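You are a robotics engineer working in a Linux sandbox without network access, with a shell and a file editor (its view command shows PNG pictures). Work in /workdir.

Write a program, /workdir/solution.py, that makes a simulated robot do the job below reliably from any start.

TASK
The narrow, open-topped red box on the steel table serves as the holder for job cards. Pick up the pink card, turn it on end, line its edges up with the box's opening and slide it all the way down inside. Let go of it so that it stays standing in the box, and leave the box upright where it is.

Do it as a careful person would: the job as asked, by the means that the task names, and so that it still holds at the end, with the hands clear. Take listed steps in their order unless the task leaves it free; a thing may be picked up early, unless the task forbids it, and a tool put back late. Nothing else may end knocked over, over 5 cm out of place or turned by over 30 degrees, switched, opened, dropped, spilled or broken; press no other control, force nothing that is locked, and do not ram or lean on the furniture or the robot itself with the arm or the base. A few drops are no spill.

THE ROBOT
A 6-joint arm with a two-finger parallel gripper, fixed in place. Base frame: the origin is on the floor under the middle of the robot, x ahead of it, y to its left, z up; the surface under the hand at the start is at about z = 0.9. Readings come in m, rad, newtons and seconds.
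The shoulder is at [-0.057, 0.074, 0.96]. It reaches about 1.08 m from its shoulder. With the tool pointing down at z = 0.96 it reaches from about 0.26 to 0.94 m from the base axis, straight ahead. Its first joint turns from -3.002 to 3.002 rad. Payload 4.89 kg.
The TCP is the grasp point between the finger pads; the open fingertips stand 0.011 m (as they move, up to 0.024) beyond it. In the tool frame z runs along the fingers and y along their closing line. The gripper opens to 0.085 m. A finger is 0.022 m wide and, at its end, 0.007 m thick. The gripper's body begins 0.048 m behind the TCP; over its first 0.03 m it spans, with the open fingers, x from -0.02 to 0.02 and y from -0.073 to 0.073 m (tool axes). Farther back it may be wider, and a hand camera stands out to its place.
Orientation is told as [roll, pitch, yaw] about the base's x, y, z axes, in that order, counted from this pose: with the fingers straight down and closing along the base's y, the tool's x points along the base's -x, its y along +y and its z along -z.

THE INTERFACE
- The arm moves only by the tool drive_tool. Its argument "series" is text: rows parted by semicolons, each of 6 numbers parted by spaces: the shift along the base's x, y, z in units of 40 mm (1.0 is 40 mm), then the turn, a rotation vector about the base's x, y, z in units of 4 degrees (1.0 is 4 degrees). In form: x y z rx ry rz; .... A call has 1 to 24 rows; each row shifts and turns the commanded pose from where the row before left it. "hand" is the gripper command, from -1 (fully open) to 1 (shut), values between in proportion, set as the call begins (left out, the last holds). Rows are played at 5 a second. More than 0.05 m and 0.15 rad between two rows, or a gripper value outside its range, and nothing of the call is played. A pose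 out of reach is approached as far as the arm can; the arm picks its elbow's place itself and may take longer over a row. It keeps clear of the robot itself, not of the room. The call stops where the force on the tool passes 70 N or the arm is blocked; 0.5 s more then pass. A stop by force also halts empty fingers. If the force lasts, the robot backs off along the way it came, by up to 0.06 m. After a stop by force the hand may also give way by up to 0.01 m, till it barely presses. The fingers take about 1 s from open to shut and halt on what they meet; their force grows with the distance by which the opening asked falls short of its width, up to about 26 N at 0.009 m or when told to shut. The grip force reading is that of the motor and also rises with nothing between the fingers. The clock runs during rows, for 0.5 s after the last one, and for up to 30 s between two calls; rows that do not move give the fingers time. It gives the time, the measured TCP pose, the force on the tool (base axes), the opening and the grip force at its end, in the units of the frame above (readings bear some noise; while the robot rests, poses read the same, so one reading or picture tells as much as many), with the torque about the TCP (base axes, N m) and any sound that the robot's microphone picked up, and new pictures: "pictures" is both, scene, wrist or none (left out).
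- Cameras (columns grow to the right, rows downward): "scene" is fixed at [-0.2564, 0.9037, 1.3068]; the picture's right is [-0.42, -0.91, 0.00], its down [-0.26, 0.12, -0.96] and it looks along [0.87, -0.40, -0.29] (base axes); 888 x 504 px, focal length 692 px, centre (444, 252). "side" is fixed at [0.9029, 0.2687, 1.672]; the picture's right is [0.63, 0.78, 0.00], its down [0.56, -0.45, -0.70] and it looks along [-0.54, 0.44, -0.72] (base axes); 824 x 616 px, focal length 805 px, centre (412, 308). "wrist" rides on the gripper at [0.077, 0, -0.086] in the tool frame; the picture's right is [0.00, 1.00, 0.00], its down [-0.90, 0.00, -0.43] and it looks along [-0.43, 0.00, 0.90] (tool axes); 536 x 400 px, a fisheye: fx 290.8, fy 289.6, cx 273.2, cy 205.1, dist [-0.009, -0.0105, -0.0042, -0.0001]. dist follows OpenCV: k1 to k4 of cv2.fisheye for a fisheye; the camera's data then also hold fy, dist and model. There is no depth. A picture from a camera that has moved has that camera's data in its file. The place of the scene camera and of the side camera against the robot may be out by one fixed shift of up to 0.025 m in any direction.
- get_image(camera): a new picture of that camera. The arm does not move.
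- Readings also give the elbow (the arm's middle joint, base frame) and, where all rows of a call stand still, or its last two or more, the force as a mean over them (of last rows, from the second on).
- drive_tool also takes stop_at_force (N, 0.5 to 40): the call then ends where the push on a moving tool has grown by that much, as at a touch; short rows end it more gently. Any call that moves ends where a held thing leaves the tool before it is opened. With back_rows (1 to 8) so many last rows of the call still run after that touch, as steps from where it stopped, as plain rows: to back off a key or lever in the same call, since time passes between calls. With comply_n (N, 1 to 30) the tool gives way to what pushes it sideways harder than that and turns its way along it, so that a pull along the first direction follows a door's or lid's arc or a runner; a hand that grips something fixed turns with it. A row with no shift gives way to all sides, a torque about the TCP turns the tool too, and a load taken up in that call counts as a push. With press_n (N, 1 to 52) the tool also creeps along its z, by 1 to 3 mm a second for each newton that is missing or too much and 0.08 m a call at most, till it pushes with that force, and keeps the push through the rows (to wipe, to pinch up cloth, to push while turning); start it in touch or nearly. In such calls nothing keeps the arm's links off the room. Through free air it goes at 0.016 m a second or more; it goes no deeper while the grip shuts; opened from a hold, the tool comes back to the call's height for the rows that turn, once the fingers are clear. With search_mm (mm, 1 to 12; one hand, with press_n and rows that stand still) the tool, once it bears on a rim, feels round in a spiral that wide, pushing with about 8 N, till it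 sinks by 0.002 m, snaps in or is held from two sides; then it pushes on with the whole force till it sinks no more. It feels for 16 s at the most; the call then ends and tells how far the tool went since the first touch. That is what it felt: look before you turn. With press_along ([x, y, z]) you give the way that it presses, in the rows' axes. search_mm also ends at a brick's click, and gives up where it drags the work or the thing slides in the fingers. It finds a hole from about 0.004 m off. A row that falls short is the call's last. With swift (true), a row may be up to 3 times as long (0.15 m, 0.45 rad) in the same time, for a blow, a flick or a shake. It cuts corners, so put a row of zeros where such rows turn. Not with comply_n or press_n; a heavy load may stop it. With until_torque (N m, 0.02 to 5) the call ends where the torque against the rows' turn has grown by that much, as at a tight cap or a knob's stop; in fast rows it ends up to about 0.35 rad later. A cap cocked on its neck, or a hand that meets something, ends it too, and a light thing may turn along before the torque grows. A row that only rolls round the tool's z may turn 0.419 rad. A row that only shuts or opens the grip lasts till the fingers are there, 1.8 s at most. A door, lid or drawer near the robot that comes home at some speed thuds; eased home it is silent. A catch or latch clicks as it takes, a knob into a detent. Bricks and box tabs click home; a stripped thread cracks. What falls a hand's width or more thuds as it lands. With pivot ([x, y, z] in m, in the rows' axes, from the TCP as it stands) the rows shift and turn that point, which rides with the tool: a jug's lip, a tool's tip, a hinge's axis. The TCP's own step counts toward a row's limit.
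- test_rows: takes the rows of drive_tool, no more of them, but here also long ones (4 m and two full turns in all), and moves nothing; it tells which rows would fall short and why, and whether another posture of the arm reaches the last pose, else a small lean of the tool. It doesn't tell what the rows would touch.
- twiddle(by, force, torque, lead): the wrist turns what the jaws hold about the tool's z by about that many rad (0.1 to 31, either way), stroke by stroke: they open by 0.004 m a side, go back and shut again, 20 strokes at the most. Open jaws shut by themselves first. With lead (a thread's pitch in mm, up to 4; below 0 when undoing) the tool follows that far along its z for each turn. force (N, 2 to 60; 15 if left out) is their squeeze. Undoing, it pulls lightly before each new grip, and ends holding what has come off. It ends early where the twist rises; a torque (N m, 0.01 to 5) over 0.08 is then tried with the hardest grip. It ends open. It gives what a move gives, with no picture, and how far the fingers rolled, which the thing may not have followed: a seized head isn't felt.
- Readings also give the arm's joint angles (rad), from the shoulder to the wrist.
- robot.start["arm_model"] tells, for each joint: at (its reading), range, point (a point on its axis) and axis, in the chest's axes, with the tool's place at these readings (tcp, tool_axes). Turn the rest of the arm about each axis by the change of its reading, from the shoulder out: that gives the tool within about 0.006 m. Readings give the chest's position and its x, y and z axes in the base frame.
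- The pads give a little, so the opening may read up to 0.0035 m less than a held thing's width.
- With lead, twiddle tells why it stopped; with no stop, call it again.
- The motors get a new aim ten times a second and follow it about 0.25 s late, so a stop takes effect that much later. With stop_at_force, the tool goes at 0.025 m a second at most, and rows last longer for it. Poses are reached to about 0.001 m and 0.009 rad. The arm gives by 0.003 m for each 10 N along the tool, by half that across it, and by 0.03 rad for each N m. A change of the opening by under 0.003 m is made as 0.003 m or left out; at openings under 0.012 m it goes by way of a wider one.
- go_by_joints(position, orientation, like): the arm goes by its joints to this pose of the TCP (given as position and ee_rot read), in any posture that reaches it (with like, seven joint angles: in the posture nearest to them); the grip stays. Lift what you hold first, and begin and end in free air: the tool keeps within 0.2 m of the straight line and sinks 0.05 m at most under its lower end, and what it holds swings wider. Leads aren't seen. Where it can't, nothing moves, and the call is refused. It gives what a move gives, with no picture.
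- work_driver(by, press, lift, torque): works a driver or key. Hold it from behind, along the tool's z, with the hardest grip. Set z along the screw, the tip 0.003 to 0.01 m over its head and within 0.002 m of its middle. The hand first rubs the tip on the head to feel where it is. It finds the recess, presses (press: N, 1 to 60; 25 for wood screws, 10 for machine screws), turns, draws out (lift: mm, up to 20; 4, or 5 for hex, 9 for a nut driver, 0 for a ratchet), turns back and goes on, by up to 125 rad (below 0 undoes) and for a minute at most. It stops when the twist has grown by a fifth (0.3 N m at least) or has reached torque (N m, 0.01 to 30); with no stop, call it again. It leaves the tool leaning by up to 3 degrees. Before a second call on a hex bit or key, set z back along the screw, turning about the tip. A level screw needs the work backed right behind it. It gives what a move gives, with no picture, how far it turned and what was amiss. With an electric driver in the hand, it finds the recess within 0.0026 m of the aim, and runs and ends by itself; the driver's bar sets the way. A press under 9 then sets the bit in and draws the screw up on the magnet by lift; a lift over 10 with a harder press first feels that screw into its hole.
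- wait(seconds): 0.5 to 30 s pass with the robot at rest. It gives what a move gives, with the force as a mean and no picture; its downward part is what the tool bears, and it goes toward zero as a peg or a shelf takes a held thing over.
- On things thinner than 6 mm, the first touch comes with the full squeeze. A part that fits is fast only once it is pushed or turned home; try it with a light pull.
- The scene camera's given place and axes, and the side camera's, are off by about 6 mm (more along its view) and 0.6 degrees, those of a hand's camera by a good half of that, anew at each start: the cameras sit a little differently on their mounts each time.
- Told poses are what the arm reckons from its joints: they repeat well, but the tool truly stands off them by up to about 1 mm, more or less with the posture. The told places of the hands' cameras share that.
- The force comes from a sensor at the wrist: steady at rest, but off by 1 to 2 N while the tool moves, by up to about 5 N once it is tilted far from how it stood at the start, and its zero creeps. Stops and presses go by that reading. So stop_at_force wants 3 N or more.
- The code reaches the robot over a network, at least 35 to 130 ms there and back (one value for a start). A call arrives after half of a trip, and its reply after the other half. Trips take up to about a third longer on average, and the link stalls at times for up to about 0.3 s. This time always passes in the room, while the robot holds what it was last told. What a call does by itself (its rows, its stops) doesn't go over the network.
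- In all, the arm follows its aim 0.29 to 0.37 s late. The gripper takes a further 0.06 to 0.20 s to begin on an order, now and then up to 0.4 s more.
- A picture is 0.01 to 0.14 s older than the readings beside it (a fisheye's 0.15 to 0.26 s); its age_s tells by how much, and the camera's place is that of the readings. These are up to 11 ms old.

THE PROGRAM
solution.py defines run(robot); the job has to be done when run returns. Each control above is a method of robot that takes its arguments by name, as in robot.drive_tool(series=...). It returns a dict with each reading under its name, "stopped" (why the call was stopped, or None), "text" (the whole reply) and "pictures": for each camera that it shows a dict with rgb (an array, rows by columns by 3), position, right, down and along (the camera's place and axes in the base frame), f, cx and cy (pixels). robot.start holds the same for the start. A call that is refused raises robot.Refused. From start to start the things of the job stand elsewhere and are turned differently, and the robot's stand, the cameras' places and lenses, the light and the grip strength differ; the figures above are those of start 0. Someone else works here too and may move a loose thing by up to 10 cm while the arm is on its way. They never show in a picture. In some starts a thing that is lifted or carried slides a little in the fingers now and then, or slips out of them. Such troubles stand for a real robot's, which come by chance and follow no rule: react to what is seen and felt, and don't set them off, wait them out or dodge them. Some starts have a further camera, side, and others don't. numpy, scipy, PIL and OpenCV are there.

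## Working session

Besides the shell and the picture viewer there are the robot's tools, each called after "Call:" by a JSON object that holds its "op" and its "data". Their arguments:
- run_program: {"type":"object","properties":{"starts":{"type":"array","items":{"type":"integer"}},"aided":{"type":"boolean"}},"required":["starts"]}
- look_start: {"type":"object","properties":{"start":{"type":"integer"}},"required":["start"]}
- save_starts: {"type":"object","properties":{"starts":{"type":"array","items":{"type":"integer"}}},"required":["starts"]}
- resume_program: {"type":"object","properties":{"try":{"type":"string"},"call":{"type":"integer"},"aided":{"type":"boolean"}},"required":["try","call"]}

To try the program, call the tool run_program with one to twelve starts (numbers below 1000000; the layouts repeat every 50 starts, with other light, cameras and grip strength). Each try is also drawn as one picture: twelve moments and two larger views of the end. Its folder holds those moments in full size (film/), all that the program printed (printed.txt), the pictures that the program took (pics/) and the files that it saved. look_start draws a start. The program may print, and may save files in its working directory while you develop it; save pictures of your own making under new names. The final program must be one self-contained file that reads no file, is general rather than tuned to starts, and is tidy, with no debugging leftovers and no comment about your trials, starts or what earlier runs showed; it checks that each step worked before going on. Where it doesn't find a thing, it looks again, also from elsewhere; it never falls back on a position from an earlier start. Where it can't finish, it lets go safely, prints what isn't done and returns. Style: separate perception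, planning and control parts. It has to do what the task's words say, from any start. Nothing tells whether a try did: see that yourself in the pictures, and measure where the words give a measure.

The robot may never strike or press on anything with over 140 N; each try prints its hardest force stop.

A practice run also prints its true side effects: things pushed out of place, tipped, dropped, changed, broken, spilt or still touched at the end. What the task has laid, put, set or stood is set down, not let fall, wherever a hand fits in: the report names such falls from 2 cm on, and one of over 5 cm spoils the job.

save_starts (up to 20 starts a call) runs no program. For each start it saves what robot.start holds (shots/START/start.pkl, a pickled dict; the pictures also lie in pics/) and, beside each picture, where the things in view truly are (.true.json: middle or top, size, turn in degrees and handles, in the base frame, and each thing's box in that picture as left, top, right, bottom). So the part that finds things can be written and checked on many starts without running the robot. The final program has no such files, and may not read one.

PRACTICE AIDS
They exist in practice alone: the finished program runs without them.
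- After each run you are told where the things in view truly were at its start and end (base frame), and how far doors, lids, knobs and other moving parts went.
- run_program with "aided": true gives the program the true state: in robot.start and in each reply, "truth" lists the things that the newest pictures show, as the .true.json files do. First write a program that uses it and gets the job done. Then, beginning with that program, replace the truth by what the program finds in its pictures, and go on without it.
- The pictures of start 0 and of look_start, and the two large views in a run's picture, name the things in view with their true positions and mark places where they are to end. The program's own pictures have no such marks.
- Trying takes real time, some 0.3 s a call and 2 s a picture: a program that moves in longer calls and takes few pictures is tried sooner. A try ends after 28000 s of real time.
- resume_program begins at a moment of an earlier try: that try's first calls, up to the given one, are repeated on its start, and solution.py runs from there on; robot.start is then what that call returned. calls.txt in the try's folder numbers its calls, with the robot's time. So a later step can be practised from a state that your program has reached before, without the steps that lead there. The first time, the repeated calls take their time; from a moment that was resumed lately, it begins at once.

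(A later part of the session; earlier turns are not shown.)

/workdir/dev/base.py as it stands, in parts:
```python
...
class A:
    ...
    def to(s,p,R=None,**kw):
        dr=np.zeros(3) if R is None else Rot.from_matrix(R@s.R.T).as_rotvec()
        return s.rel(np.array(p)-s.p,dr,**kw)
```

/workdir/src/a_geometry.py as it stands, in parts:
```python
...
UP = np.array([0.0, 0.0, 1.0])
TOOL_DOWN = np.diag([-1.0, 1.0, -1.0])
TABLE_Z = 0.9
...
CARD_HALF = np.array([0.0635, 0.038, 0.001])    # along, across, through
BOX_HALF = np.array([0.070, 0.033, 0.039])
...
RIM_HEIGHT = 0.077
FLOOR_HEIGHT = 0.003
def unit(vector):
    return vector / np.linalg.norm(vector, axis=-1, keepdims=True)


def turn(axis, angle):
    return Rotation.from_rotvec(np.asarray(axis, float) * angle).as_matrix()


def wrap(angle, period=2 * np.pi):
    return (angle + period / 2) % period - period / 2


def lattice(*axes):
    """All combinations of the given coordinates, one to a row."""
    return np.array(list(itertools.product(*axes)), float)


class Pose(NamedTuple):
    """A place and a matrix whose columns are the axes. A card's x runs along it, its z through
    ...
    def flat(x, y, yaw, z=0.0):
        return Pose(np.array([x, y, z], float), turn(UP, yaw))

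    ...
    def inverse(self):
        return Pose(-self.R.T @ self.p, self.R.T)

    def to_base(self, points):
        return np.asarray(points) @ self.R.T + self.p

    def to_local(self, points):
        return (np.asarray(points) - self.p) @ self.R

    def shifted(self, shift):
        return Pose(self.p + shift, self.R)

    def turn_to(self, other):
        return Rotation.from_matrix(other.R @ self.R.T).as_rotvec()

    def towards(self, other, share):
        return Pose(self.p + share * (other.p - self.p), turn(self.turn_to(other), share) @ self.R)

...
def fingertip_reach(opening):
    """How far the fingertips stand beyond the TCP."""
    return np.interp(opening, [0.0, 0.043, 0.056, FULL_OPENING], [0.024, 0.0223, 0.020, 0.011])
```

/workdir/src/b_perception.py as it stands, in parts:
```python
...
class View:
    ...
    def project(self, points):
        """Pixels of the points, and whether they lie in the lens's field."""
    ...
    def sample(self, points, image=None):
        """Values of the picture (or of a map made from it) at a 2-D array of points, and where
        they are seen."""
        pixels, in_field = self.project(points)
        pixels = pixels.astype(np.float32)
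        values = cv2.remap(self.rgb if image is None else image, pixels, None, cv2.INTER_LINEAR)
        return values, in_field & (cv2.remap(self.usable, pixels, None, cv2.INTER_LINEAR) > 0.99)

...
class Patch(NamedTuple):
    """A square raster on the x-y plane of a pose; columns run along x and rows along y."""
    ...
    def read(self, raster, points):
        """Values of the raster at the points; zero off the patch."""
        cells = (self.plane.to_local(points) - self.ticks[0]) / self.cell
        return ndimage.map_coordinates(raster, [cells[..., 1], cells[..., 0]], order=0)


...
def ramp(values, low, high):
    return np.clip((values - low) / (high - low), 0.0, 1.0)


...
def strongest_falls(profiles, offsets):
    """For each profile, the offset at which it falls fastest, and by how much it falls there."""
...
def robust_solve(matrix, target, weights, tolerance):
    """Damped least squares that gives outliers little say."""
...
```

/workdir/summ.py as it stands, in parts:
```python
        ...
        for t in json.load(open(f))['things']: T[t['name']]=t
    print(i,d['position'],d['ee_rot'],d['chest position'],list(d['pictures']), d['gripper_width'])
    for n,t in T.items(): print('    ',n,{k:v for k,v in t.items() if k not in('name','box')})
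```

```bash
cd /workdir; cat > src/b2_perception.py <<'E'
def floor_look(rgb):
    """High for the bright beige floor, low for the dark steel top."""
    logs = np.log(rgb + 10.0)
    return 2.5 * logs[..., 1] - 1.5 * logs[..., 2]


def guess_edge(view, card):
    """The line between the card and the robot that best parts table from floor, or None."""
    patch = Patch(Pose.flat(*view.pose.p[:2], 0.0, TABLE_Z), 0.45, 0.005)
    points = patch.points()
    colours, seen = view.sample(points)
    from_card = (np.abs(card.to_local(points)) - CARD_HALF)[..., :2].max(-1)
    seen &= from_card > 0.008
    if not (seen & (from_card < 0.1)).any():
        return None
    look = floor_look(colours)
    floor = ramp(look - np.percentile(look[seen & (from_card < 0.1)], 35), 0.3, 0.6)[seen]
    band, best = np.ones(8), (0.0, None)
    for yaw in np.radians(np.arange(-90, 91, 1.5)) + np.arctan2(card.p[1], card.p[0]):
        normal = np.array([np.cos(yaw), np.sin(yaw), 0.0])
        depths = np.arange(0.05, card.p @ normal + 0.01, patch.cell)
        if len(depths) == 0:
            continue
        bins = np.clip((points[seen] @ normal - 0.01) / patch.cell + 1, 0, 400).astype(int)
        area = np.convolve(np.bincount(bins, minlength=401)[1:], band, "valid")
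        share = np.convolve(np.bincount(bins, floor, 401)[1:], band, "valid") / (area + 100)
        step = share[:len(depths)] - 1.5 * share[len(band):][:len(depths)]
        step *= area[len(band):][:len(depths)] > 200
        if step.max() > best[0]:
            best = step.max(), Pose.flat(*(normal * depths[step.argmax()])[:2], yaw, TABLE_Z)
    return best[1] if best[0] > 0.25 else None


def fit_edge(view, guess, card):
    """Refine the table's edge near the camera; None if the picture doesn't bear it out."""
    edge = guess @ Pose.flat(0.0, guess.to_local(view.pose.p)[1], 0.0)
    along = np.arange(-0.3, 0.3, 0.004)
    matrix = np.column_stack([np.ones_like(along), -along])
    for reach in (0.03, 0.015, 0.007):
        offsets = np.linspace(-reach, reach, 31)
        points = edge.to_base(lattice(offsets, along, [0.0])).reshape(31, -1, 3).swapaxes(0, 1)
        colours, seen = view.sample(points)
        off_card = (np.abs(card.to_local(points)) - CARD_HALF)[..., :2].max(-1) > 0.006
        seen = (seen & off_card).all(1)
        places, falls = strongest_falls(floor_look(colours), offsets)
        step = robust_solve(matrix, places, seen * ramp(falls, 0.05, 0.3), 0.0015)
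        edge = edge @ Pose.flat(step[0], 0.0, step[1])
    agree = seen & (falls > 0.1) & (np.abs(places - matrix @ step) < 0.002)
    return edge if agree.sum() * 0.004 > 0.15 else None


def wrist_camera_error(sightings):
    """The wrist camera's sideways error on its mount, from (view, card pose) pairs that show the
    resting card with the camera rolled differently."""
    rows, targets = [np.hstack([0.1 * np.eye(2), np.zeros((2, 2))])], [np.zeros(2)]
    for view, card in sightings:
        ray = card.p - view.pose.p
        onto_table = np.eye(3) - np.outer(ray, UP) / ray[2]
        rows.append(np.hstack([-(onto_table @ view.pose.R)[:2, :2], np.eye(2)]))
        targets.append(card.p[:2])
    error = np.linalg.lstsq(np.vstack(rows), np.concatenate(targets), rcond=None)[0][:2]
    return np.append(error, 0.0)


def fixed_camera_shift(sightings):
    """The shift of a fixed camera, from pairs (direction in which it sees a thing, line from its
    told place to where the thing truly is)."""
    normal, target = 0.06 * np.eye(3), np.zeros(3)
    for seen, true in sightings:
        across = np.eye(3) - np.outer(unit(seen), unit(seen))
        normal += across
        target += across @ true
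    return np.linalg.solve(normal, target)


class Clutter:
    """Where the table doesn't look bare: things that a sliding card should go round."""

    def __init__(self, views, card, edge):
        self.patch = Patch(Pose.flat(*card.p[:2], 0.0, TABLE_Z), 0.6, 0.002)
        self.map = np.zeros((len(self.patch.ticks),) * 2, np.float32)

    def at(self, points):
        return self.patch.read(self.map, points)


E
cat > src/c_planning.py <<'E'
# ======================================================================================
# Planning
# ======================================================================================

SLIDE_OPENING = 0.048
APPROACH_OPENING = 0.018    # narrow, so that a finger can't pass under the table's top
RELEASE_OPENING = 0.045
PRESS_OFFSET = 0.02         # the fingertips press this far in from the card's middle
MIDDLE_INSIDE = 0.016       # the overhanging card's middle stays this far on the table
GRIP_DEPTH = 0.0125         # the TCP lies this far from the card's end
GRIP_LIFT = 0.0015          # the jaws meet this far above the lying card's middle
TRAVEL_MARGIN = 0.035


class Arm:
    """Kinematics of the six joints, with the elbow up and the wrist unflipped."""

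    def __init__(self, start):
        model = start["arm_model"]
        moving = [k for k, axis in enumerate(model["axis"]) if np.any(axis)]
        point, axis = np.array(model["point"])[moving], np.array(model["axis"])[moving]
        self.moving = moving
        self.limits = np.array(model["range"])[moving]
        self.base = np.array(start["chest position"]) + point[0]
        self.upper = np.linalg.norm(np.cross(point[2] - point[1], axis[1]))
        self.fore = np.linalg.norm(np.cross(point[3] - point[2], axis[1]))
        self.upper_aside, self.fore_aside, self.wrist_aside = (point[[1, 2, 4]] - point[0]) @ axis[1]
        self.wrist = (point[4] - point[5]) @ axis[4]
        self.hand = (np.array(model["tcp"]) - point[4]) @ axis[5]

    def forward(self, joints):
        """For rows of joint angles: TCP places, tool axes, and links as (from, to, radius)."""
        q = np.atleast_2d(joints).T[..., None]
        ahead = np.cos(q[0]) * [1, 0, 0] + np.sin(q[0]) * [0, 1, 0]
        left = np.cross(UP, ahead)
        elbow = self.base + self.upper * (np.sin(q[1]) * ahead + np.cos(q[1]) * UP)
        cuff = elbow + self.fore * (np.sin(q[1] + q[2]) * ahead + np.cos(q[1] + q[2]) * UP)
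        pitch = q[1] + q[2] - q[3]
        link = np.cos(pitch) * ahead - np.sin(pitch) * UP
        knee = cuff + self.wrist_aside * left
        z = np.cos(q[4]) * left + np.sin(q[4]) * np.cross(left, link)
        x = -np.cos(q[5]) * link - np.sin(q[5]) * np.cross(z, link)
        base = np.broadcast_to(self.base, ahead.shape)
        links = [(base - 0.2 * UP, base + 0.02 * UP, 0.08),
                 (base, base + (self.upper_aside + 0.02) * left, 0.065),
                 (base + self.upper_aside * left, elbow + self.upper_aside * left, 0.06),
                 (elbow + self.fore_aside * left, cuff + self.fore_aside * left, 0.045),
                 (cuff - 0.02 * left, cuff + 0.03 * left, 0.045),
                 (knee - 0.03 * link, knee + self.wrist * link, 0.05)]
        return knee + self.wrist * link + self.hand * z, np.stack([x, np.cross(z, x), z], -1), links

    def pose(self, joints):
        places, axes, _ = self.forward(joints)
        return Pose(places[0], axes[0])

    def solve(self, pose):
        """Joint angles for a pose, away from the joints' ends and the singularities, or None."""
        x, _, z = pose.R.T
        wrist = pose.p - self.hand * z - self.base
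        radius = np.hypot(*wrist[:2])
        if radius < 2 * self.wrist_aside:
            return None
        q0 = np.arctan2(wrist[1], wrist[0]) - np.arcsin(self.wrist_aside / radius)
        ahead, left, _ = turn(UP, q0).T
        q4 = np.arccos(np.clip(z @ left, -1, 1))
        pitch = np.arctan2(-z @ ahead, -z[2])
        link = np.cos(pitch) * ahead - np.sin(pitch) * UP
        q5 = np.arctan2(np.cross(x, link) @ z, -link @ x)
        cuff = wrist - self.wrist * link
        out, up = cuff @ ahead, cuff[2]
        bend = (out ** 2 + up ** 2 - self.upper ** 2 - self.fore ** 2) / (2 * self.upper * self.fore)
        q2 = np.arccos(np.clip(bend, -1, 1))
        q1 = np.arctan2(out, up) - np.arctan2(self.fore * np.sin(q2), self.upper + self.fore * bend)
        q3 = wrap(q1 + q2 - pitch - self.limits[3].mean()) + self.limits[3].mean()
        joints = np.array([q0, q1, q2, q3, q4, q5])
        inside = (np.abs(joints - self.limits.mean(1)) < np.ptp(self.limits, axis=1) / 2 - 0.08).all()
        return joints if inside and q1 > -0.1 and q2 > 0.22 and 0.3 < q4 < 2.8 else None

    def solve_path(self, poses):
        """Joint angles for poses that the arm can follow without a jump, or None."""
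        path = []
        for pose in poses:
            joints = self.solve(pose)
            if joints is None or (path and np.abs(joints - path[-1]).max() > 2.0):
                return None
            path.append(joints)
        return np.array(path)


def hand_spheres(opening):
    """The hand, its camera and the last link as rows of (x, y, z, radius) in the tool frame."""
    tip = fingertip_reach(opening)
    finger = [(x, opening / 2 + 0.004, tip - 0.005, 0.005) for x in (-0.007, 0.007)]
    finger += [(0, opening / 2 + 0.006, tip - 0.02, 0.012),
               (0, opening / 2 + 0.012, tip - 0.045, 0.02),
               (0, 0.03 + 0.3 * opening, -0.052, 0.02)]
    body = [(0, 0, -0.085, 0.04), (0, 0, -0.12, 0.042), (0, 0, -0.16, 0.045), (0, 0, -0.2, 0.045),
            (0, 0, -0.26, 0.05), (0.085, 0, -0.1, 0.024), (0.055, 0, -0.115, 0.015)]
    return np.vstack([finger, np.array(finger) * [1, -1, 1, 1], body])


def block_distance(points, pose, half):
    outside = np.abs(pose.to_local(points)) - half
    return np.linalg.norm(np.maximum(outside, 0), axis=-1) + np.minimum(outside.max(-1), 0)


def segment_distance(points, start, end):
    """Distances from points (n, k, 3) to the segments (n, 3)."""
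    span, offset = (end - start)[:, None], points - start[:, None]
    share = np.clip((offset * span).sum(-1) / (span ** 2).sum(-1), 0, 1)
    return np.linalg.norm(offset - share[..., None] * span, axis=-1)


class Space(NamedTuple):
    """The arm among the known things. 'grip' is the held card's pose in the tool frame, 'card'
    that of the free card; what is None isn't there or isn't known yet."""
    arm: Arm
    opening: float
    edge: Pose = None
    box: Pose = None
    card: Pose = None
    grip: Pose = None

    def table_distance(self, points):
        above = points[..., 2] - TABLE_Z
        if self.edge is None:
            return above
        outside = -self.edge.to_local(points)[..., 0]
        corner = np.hypot(np.maximum(above, 0), np.maximum(outside, 0))
        return corner + np.minimum(np.maximum(above, outside), 0)

    def clearance(self, joints, table=True):
        """For rows of joint angles, the room to the things around; -1 if the arm meets itself."""
        places, axes, links = self.arm.forward(joints)
        spheres = hand_spheres(self.opening)
        if self.grip is not None:
            face = lattice(np.linspace(-1, 1, 5), [-1, 0, 1], [0]) * CARD_HALF
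            spheres = np.vstack([spheres, np.column_stack([self.grip.to_base(face),
                                                           np.full(len(face), 0.003)])])
        points = np.einsum("nij,kj->nki", axes, spheres[:, :3]) + places[:, None]
        radii = spheres[:, 3]
        own = np.min([(segment_distance(points, start, end) - radii).min(1) - radius
                      for start, end, radius in links[:-1]], 0)
        stand = block_distance(points, Pose(self.arm.base - 0.6 * UP, np.eye(3)), [0.2, 0.2, 0.45])
        for start, end, radius in links[3:]:
            shares = np.linspace(0, 1, 5)[:, None]
            points = np.hstack([points, start[:, None] + shares * (end - start)[:, None]])
            radii = np.append(radii, np.full(5, radius))
        room = self.table_distance(points) if table else np.ones(points.shape[:2])
        if self.box is not None:
            room = np.minimum(room, block_distance(points, self.box.shifted(BOX_HALF[2] * UP), BOX_HALF))
        if self.card is not None:
            room = np.minimum(room, block_distance(points, self.card, CARD_HALF))
        free = (own > 0.018) & (stand.min(1) > 0.05)
        return np.where(free, (room - radii).min(1), -1.0)

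    def follow(self, poses, margin, table=True):
        """Joint angles for the poses if all are in reach and clear by the margin, else None."""
        path = self.arm.solve_path(poses)
        return path if path is not None and self.clearance(path, table).min() >= margin else None


def joint_distance(a, b):
    return np.linalg.norm((a - b) * [1.5, 1.5, 1.2, 1.0, 1.0, 0.5], axis=-1)


def subdivide(waypoints, step=0.1):
    pieces = [np.linspace(a, b, int(np.abs(b - a).sum() / step) + 2)[1:]
              for a, b in zip(waypoints, waypoints[1:])]
    return np.vstack(pieces)


def plan_routes(space, start, goal):
    """Clear joint paths from start to goal, the best first. A held card is kept low and over the
    table where that can be done."""
    arm = space.arm
    inward = np.zeros(3) if space.edge is None else space.edge.R[:, 0]
    shifts = [height * UP + depth * inward for height in (0.05, 0.1, 0.18) for depth in (0.0, 0.08)]

    def near(joints):
        raised = (arm.solve(arm.pose(joints).shifted(shift)) for shift in shifts)
        return [joints] + [q for q in raised if q is not None and np.abs(q - joints).max() < 1.0]

    direct = [[start, a, b, goal] for a in near(start) for b in near(goal)]
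    noise = np.random.default_rng(0).normal(size=(150, 6)) * [0.3, 0.3, 0.3, 0.5, 0.4, 0.3]
    middles = np.clip((start + goal) / 2 + noise, [-2.5, 0, 0.4, 0, 0.5, -2.9], [2.5, 1.2, 2.4, 3.2, 2.6, 2.9])
    detours = [[start, a, middle, b, goal] for middle, a, b in
               zip(middles, itertools.cycle(near(start)), itertools.cycle(near(goal)[::-1]))]
    for candidates in (direct, detours):
        rated = []
        for waypoints in candidates:
            path = subdivide(waypoints)
            room = space.clearance(path)
            places, axes, _ = arm.forward(path)
            needed = np.minimum.reduce([
                np.full(len(path), TRAVEL_MARGIN),
                room[0] - 0.003 + 0.2 * np.linalg.norm(places - places[0], axis=1),
                room[-1] - 0.003 + 0.2 * np.linalg.norm(places - places[-1], axis=1)])
            if (room < needed).any() or room[5:].min(initial=0) < 0:
                continue
            cost = joint_distance(path[1:], path[:-1]).sum()
            if space.grip is not None and space.edge is not None:
                depth, _, height = space.edge.to_local(places + axes @ space.grip.p).T
                cost += 40 * np.maximum(0.08 - depth, 0).mean() + 4 * height.mean()
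            rated.append((cost, path))
        yield from (path for _, path in sorted(rated, key=lambda entry: entry[0]))


def plan_look(space, mount, target, distance, tilts, start, roll_towards=None):
    """Joint angles that point the wrist camera at the target from the given distance, leaning by
    one of the tilts from straight down; the picture's top may be asked to face a direction."""
    options = []
    for rank, tilt in enumerate(tilts):
        for azimuth in np.arange(0, 2 * np.pi, np.pi / 4) if tilt else [0.0]:
            lean = turn([np.cos(azimuth), np.sin(azimuth), 0.0], tilt)
            for roll in np.arange(0, 2 * np.pi, np.pi / 8):
                axes = lean @ turn(UP, roll) @ np.diag([1.0, -1.0, -1.0])
                aim = axes[:, 2] - 0.12 * axes[:, 1]
                joints = space.arm.solve(Pose(target - distance * aim, axes) @ mount.inverse())
                if joints is not None:
                    askew = 0.0 if roll_towards is None else 1.0 + axes[:, 1] @ roll_towards
                    options.append((joint_distance(joints, start) + 1.5 * rank + 6 * askew
                                    + strain(joints), joints))
    options = np.array([joints for _, joints in sorted(options, key=lambda entry: entry[0])])
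    return options[space.clearance(options) >= TRAVEL_MARGIN] if len(options) else []


def strain(joints):
    """A cost that grows as the elbow straightens or the wrist nears a singularity."""
    joints = np.atleast_2d(joints)
    return (4 * np.maximum(0.7 - joints[:, 2], 0)
            + 4 * np.maximum(np.abs(joints[:, 4] - np.pi / 2) - 0.9, 0)).max()


def grip_for(slant, depth=GRIP_DEPTH):
    """The card's pose in the tool frame when its end is gripped with the fingers slanting across
    it. Its x points to the free end; with that end down, the hand's camera is on top."""
    along = np.array([-np.sin(slant), 0.0, np.cos(slant)])
    across = np.array([np.cos(slant), 0.0, np.sin(slant)])
    return Pose((CARD_HALF[0] - depth) * along + 0.008 * across,
                np.column_stack([along, across, np.cross(along, across)]))


class Insertion(NamedTuple):
    cost: float
    poses: list         # tool poses from over the opening down to the box's floor
    retreat: list
    card: Pose          # where the card is at the last of the poses
    joints: np.ndarray


# Ways into the box: the card's lean at the rim and at the floor, and how far its lower end then
# stands from the middle towards the wall that it leans to. More lean gives more reach.
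LEANS = [(0.12, 0.12, 0.009), (0.28, 0.21, 0.005), (0.45, 0.28, 0.001), (0.55, 0.36, -0.005)]


def card_in_box(box, heading, side, lean, shift, height):
    """The pose of the card with the middle of its lower end at a shift (along, towards 'side')
    from the box's middle and a height over the table."""
    along = turn(UP, heading) @ box.R[:, 0]
    wall = side * box.R[:, 1]
    up = np.cos(lean) * UP + np.sin(lean) * unit(wall - (wall @ along) * along)
    foot = box.p + shift[0] * box.R[:, 0] + shift[1] * wall + height * UP
    return Pose(foot + CARD_HALF[0] * up, np.column_stack([-up, along, np.cross(along, up)]))


def plan_insertion(space, box, grip):
    """The way into the box that leaves the card most upright and the arm most at ease, or None."""
    options = []
    for flip, side, (rank, (first, last, aside)), shift, skew in itertools.product(
            (0, np.pi), (1, -1), enumerate(LEANS), (0.0, 0.012, -0.012), (0.0, 0.15, -0.15)):
        aside -= CARD_HALF[1] * abs(skew)
        stages = [(first, 0.0, RIM_HEIGHT + 0.03), (first, 0.0, RIM_HEIGHT),
                  ((first + 3 * last) / 4, aside / 2, RIM_HEIGHT / 2), (last, aside, FLOOR_HEIGHT)]
        options.append((1.2 * rank + 60 * abs(shift) + 20 * abs(skew), flip + skew, side, shift, stages))
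    best, to_tool = None, grip.inverse()
    for cost, heading, side, shift, stages in sorted(options, key=lambda entry: entry[0]):
        if best is not None and cost >= best.cost:
            break
        cards = [card_in_box(box, heading, side, lean, (shift, aside), height)
                 for lean, aside, height in stages]
        poses = [card @ to_tool for card in cards]
        joints = space._replace(box=box, card=None, grip=None, opening=0.0).follow(poses, 0.003)
        if joints is None:
            continue
        back = poses[-1].shifted(-0.05 * poses[-1].R[:, 2])
        retreat = [back, back.shifted(0.04 * UP - 0.03 * unit((back.p - space.arm.base) * [1, 1, 0]))]
        opened = space._replace(box=box, card=None, grip=None, opening=RELEASE_OPENING)
        if opened.follow([poses[-1], *retreat], 0.0) is None:
            continue
        wrist = poses[-1].p - space.arm.hand * poses[-1].R[:, 2]
        beyond = (wrist - box.p) @ space.edge.R[:, 0]
        cost += strain(joints) + 10 * max(beyond, 0.0)
        if best is None or cost < best.cost:
            best = Insertion(cost, poses, retreat, cards[-1], joints)
    return best


class Pick(NamedTuple):
    cost: float
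    card: Pose          # lying over the edge, its x pointing in over the table
    slant: float
    side: int


def gripped_pose(card, side, grip):
    """The tool pose that holds the lying card with this grip, coming from one side or the other."""
    face = Pose(card.p + GRIP_LIFT * UP, card.R @ np.diag([1.0, side, side]))
    return face @ grip.inverse()


def edge_waypoints(edge, tool):
    """From a gripping pose at the edge: the pose before it, the one above that, and the lift."""
    before = tool.shifted(-0.035 * tool.R[:, 2] - 0.025 * edge.R[:, 0])
    return before, before.shifted(0.07 * UP), tool.shifted(0.075 * UP)


def rate_grasp(space, card, side, grip):
    """The strain of taking the overhanging card in this way; None if it can't be done."""
    tool = gripped_pose(card, side, grip)
    before, above, lifted = edge_waypoints(space.edge, tool)
    joints = space._replace(opening=APPROACH_OPENING, card=None, grip=None).follow(
        [above, before, tool, lifted], 0.006)
    if joints is None or space._replace(card=None, grip=grip).clearance(joints, False).min() < 0.015:
        return None
    return strain(joints)


def plan_picks(space, card):
    """Places at the edge and grips that suit both the taking and the box, the best first."""
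    edge, here = space.edge, space.edge.to_local(card.p)[1]
    picks = []
    for slant in np.radians([30, 42, 52, 62, 70]):
        grip = grip_for(slant)
        insertion = plan_insertion(space, space.box, grip)
        if insertion is None:
            continue
        for side, skew, shift in itertools.product(
                (1, -1), np.radians([0, -12, 12, 22]), np.arange(-0.48, 0.481, 0.04)):
            if not 0.6 < slant + skew < 1.36:
                continue
            target = edge @ Pose.flat(MIDDLE_INSIDE, here + shift, side * skew, CARD_HALF[2])
            leeway = [target @ Pose.flat(0.0, 0.012 * k, 0.05 * k) for k in (0, -1, 1)]
            strains = list(itertools.takewhile(
                lambda value: value is not None,
                (rate_grasp(space, pose, side, grip) for pose in leeway)))
            if len(strains) == len(leeway):
                cost = (insertion.cost + strains[0] + 2.5 * abs(shift) + 2 * abs(skew)
                        + abs(slant - 0.85))
                picks.append(Pick(cost, target, slant, side))
    return sorted(picks, key=lambda pick: pick.cost)


class Slide(NamedTuple):
    cost: float
    hold: Pose          # the pressing tool in the card's frame
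    cards: list         # the card's poses from where it lies to the edge


def pressing_pose(quarter_turns):
    height = CARD_HALF[2] + fingertip_reach(SLIDE_OPENING)
    return Pose(np.array([PRESS_OFFSET, 0.0, height]), turn(UP, quarter_turns * np.pi / 2) @ TOOL_DOWN)


def sweep(poses, step=0.02):
    """The poses with more put in between, about a step apart."""
    dense = [poses[0]]
    for a, b in zip(poses, poses[1:]):
        count = int(max(np.linalg.norm(b.p - a.p), 0.08 * np.linalg.norm(a.turn_to(b))) / step) + 1
        dense += [a.towards(b, k / count) for k in range(1, count + 1)]
    return dense


def plan_slide(space, clutter, card, target):
    """A way to slide the card to the target, clear of the box and round other things, or None."""
    edge = space.edge
    face = lattice(np.linspace(-1, 1, 9), np.linspace(-1, 1, 6), [0]) * (CARD_HALF + 0.01)
    ways = []
    for start in (card, card @ Pose.flat(0, 0, np.pi)):
        depth, along, _ = edge.to_local(start.p)
        goal_along = edge.to_local(target.p)[1]
        if depth < 0.05 and start.R[:, 0] @ target.R[:, 0] > 0.95 and abs(goal_along - along) < 0.05:
            ways.append((0.0, [start, target]))
        for lane, aside, early in itertools.product(
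                (0.06, 0.1, 0.16, 0.24), (0.0, 0.07, -0.07, 0.14, -0.14), (False, True)):
            def at(d, s, like):
                return Pose(edge.to_base([d, s, CARD_HALF[2]]), like.R)
            first = target if early else start
            cards = [start, at(max(depth, lane), along + aside, start), at(lane, along + aside, first),
                     at(lane, goal_along, target), target]
            turning = abs(wrap(target.yaw - start.yaw))
            length = sum(np.linalg.norm(b.p - a.p) for a, b in zip(cards, cards[1:]))
            ways.append((2 * length + 0.5 * turning + 2 * lane + 0.1 * early, cards))
    rated = []
    for cost, cards in ways:
        points = np.array([pose.to_base(face) for pose in sweep(cards)])
        room = block_distance(points, space.box, BOX_HALF).min(1)
        if room.min() >= min(0.012, room[0] - 0.002):
            rated.append((cost + 30 * clutter.at(points).mean(1).sum(), cards))
    bare = space._replace(opening=SLIDE_OPENING, card=None, grip=None)
    tips = lattice([-0.011, 0.011], [-0.031, 0.031], [0.0])
    for cost, cards in sorted(rated, key=lambda entry: entry[0]):
        for quarter_turns in (0, 2, 1, 3):
            hold = pressing_pose(quarter_turns)
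            tools = [pose @ hold for pose in sweep(cards, 0.03)]
            borne = min(edge.to_local(tool.to_base(tips))[:, 0].min() for tool in tools) > 0.004
            ends = [tools[0].shifted(0.06 * UP), *tools, tools[-1].shifted(0.06 * UP)]
            if borne and bare.follow(ends, 0.008, table=False) is not None:
                return Slide(cost, hold, cards)
    return None


def shows_card(view, arm, joints, grip):
    """How squarely a fixed camera sees the held card's face: 0 if it is hidden or out of view."""
    places, axes, links = arm.forward(joints)
    tool = Pose(places[0], axes[0])
    card = tool @ grip
    corners = card.to_base(lattice([-1, 1], [-1, 1], [0]) * (CARD_HALF + 0.035))
    pixels, in_field = view.project(corners)
    if not (in_field.all() and (pixels > 0).all() and (pixels < view.rgb.shape[1::-1]).all()):
        return 0.0
    sight = np.linspace(card.p, view.pose.p, 40)[None]
    for start, end, radius in links:
        if segment_distance(sight, start, end).min() < radius + 0.05:
            return 0.0
    return abs(card.R[:, 2] @ unit(view.pose.p - card.p))


def plan_showing(space, view, start, goal):
    """Joint angles, on the way from start to goal, that show the held card to a fixed camera."""
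    first, last = (space.arm.pose(joints) @ space.grip for joints in (start, goal))
    inward, options = space.edge.R[:, 0], []
    for share, depth, height, yaw in itertools.product(
            (0.2, 0.5, 0.8), (-0.08, 0.0, 0.08, 0.16), (0.12, 0.19), np.arange(0, 2 * np.pi, np.pi / 8)):
        place = first.p + share * (last.p - first.p) + depth * inward
        across = turn(UP, yaw)[:, 0]
        card = Pose(np.array([*place[:2], TABLE_Z + height]),
                    np.column_stack([-UP, across, np.cross(across, UP)]))
        joints = space.arm.solve(card @ space.grip.inverse())
        if joints is None or space.edge.to_local(card.p)[0] < 0.1:
            continue
        facing = shows_card(view, space.arm, joints, space.grip)
        if facing > 0.6:
            options.append((joint_distance(joints, start) + joint_distance(joints, goal)
                            + strain(joints) - 2 * facing, joints))
    options = np.array([joints for _, joints in sorted(options, key=lambda entry: entry[0])])
    return options[space.clearance(options) >= TRAVEL_MARGIN] if len(options) else []


E
cat > dev/t_plan.py <<'E'
import sys,time; sys.path.insert(0,'/workdir/dev')
from u import *
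exec(''.join(open('/workdir/src/'+f).read() for f in ('a_geometry.py','b_perception.py','b2_perception.py','c_planning.py')))
d=start(0); arm=Arm(d); print(vars(arm))
q=np.array(d['joint angles'])[arm.moving]; print(arm.pose(q).p, arm.solve(arm.pose(q)), q)
for w in (0.085,0.038):
  for q6 in (0,0.8,1.57,2.3):
    out=[]
    for q4 in (-0.2,0,0.15,0.3,0.45,0.6,0.8,1.0,1.3,1.6,2.0,2.5,3.0):
        Q=np.array([[1,0.4,1.2,q4,q5,q6] for q5 in np.arange(1.3,2.97,0.01)]); c=Space(arm,w).clearance(Q,False)
        out.append('%.2f'%Q[np.argmax(c<0),4] if (c<0).any() else 'free')
    print(w,q6,*out)
E
python3 dev/t_plan.py
```

```text
{'moving': [0, 1, 3, 4, 5, 6], 'limits': array([[-2.9671,  2.9671],
       [-1.6581,  1.9548],
       [ 0.0349,  2.8623],
       [-1.1519,  4.7648],
       [-2.9671,  2.9671],
       [-3.0543,  3.0543]]), 'base': array([0.0601, 0.    , 0.9601]), 'upper': np.float64(0.42501743342985776), 'fore': np.float64(0.39200088987325504), 'upper_aside': np.float64(0.13799096), 'fore_aside': np.float64(0.007030880000000006), 'wrist_aside': np.float64(0.13400326), 'wrist': np.float64(0.10007568999999995), 'hand': np.float64(0.24202227)}
[0.2287 0.5173 1.1778] [1.007 0.087 1.391 1.478 1.571 1.007] [1.007 0.087 1.391 1.478 1.571 1.007]
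0.085 0 1.64 1.87 1.92 1.99 2.10 2.22 2.36 2.45 2.50 2.50 2.50 2.50 2.50
0.085 0.8 1.62 1.74 2.03 2.57 2.71 2.71 2.71 2.71 2.71 2.71 2.71 2.71 2.71
0.085 1.57 1.79 1.86 2.01 2.35 2.77 2.77 2.77 2.77 2.77 2.77 2.77 2.77 2.77
0.085 2.3 1.90 2.08 2.38 2.77 2.77 2.77 2.77 2.77 2.77 2.77 2.77 2.77 2.77
0.038 0 1.74 1.87 1.92 1.99 2.10 2.22 2.36 2.45 2.50 2.50 2.50 2.50 2.50
0.038 0.8 1.69 1.87 2.42 2.57 2.75 2.77 2.77 2.77 2.77 2.77 2.77 2.77 2.77
0.038 1.57 1.80 1.94 2.19 2.77 2.77 2.77 2.77 2.77 2.77 2.77 2.77 2.77 2.77
0.038 2.3 1.87 2.12 2.77 2.77 2.77 2.77 2.77 2.77 2.77 2.77 2.77 2.77 2.77
```

```bash
cd /workdir; ls; ls src dev runs; wc -l src/*; cat src/a_geometry.py
```

```text
dev
pics
runs
sheet.py
shots
solution.py
src
start0
summ.py
dev:
base.py
kin.py
show.py
t_plan.py
t_start.py
u.py

runs:
003_start5
004_start0
005_start0
006_start0
007_start0
008_start0
009_start0

src:
a_geometry.py
b2_perception.py
b_perception.py
c_planning.py
   95 src/a_geometry.py
   86 src/b2_perception.py
  291 src/b_perception.py
  449 src/c_planning.py
  921 total
"""Stand the pink job card on end in the red box.

The card is too thin to be pinched off the table, so the fingertips slide it part way over the
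table's edge. There it is taken by its faces, turned on end, lined up with the box's opening,
lowered until it meets the box's floor, and let go leaning lightly towards one long wall.

Parts: geometry, perception, planning, control. Units are m, rad, N and s, in the base frame.
"""
import itertools
from typing import NamedTuple

import cv2
import numpy as np
from scipy import ndimage
from scipy.spatial.transform import Rotation

# ======================================================================================
# Geometry
# ======================================================================================

UP = np.array([0.0, 0.0, 1.0])
TOOL_DOWN = np.diag([-1.0, 1.0, -1.0])
TABLE_Z = 0.9
FULL_OPENING = 0.085

CARD_HALF = np.array([0.0635, 0.038, 0.001])    # along, across, through
BOX_HALF = np.array([0.070, 0.033, 0.039])
OPENING_HALF = np.array([0.065, 0.028])         # clear space inside the box
RIM_HALF = np.array([0.0705, 0.029])            # outer outline of its pale rim
RIM_HEIGHT = 0.077
FLOOR_HEIGHT = 0.003


def unit(vector):
    return vector / np.linalg.norm(vector, axis=-1, keepdims=True)


def turn(axis, angle):
    return Rotation.from_rotvec(np.asarray(axis, float) * angle).as_matrix()


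def wrap(angle, period=2 * np.pi):
    return (angle + period / 2) % period - period / 2


def lattice(*axes):
    """All combinations of the given coordinates, one to a row."""
    return np.array(list(itertools.product(*axes)), float)


class Pose(NamedTuple):
    """A place and a matrix whose columns are the axes. A card's x runs along it, its z through
    it; a box's origin is under its middle; the table edge's x points in over the table."""
    p: np.ndarray
    R: np.ndarray

    @staticmethod
    def flat(x, y, yaw, z=0.0):
        return Pose(np.array([x, y, z], float), turn(UP, yaw))

    @property
    def yaw(self):
        return np.arctan2(self.R[1, 0], self.R[0, 0])

    def __matmul__(self, other):
        return Pose(self.p + self.R @ other.p, self.R @ other.R)

    def inverse(self):
        return Pose(-self.R.T @ self.p, self.R.T)

    def to_base(self, points):
        return np.asarray(points) @ self.R.T + self.p

    def to_local(self, points):
        return (np.asarray(points) - self.p) @ self.R

    def shifted(self, shift):
        return Pose(self.p + shift, self.R)

    def turn_to(self, other):
        return Rotation.from_matrix(other.R @ self.R.T).as_rotvec()

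    def towards(self, other, share):
        return Pose(self.p + share * (other.p - self.p), turn(self.turn_to(other), share) @ self.R)

    def nearest_twin(self, other):
        """This pose or the same turned half round its z, whichever points more like the other."""
        return self if self.R[:, 0] @ other.R[:, 0] >= 0 else self @ Pose.flat(0, 0, np.pi)


def fingertip_reach(opening):
    """How far the fingertips stand beyond the TCP."""
    return np.interp(opening, [0.0, 0.043, 0.056, FULL_OPENING], [0.024, 0.0223, 0.020, 0.011])
```

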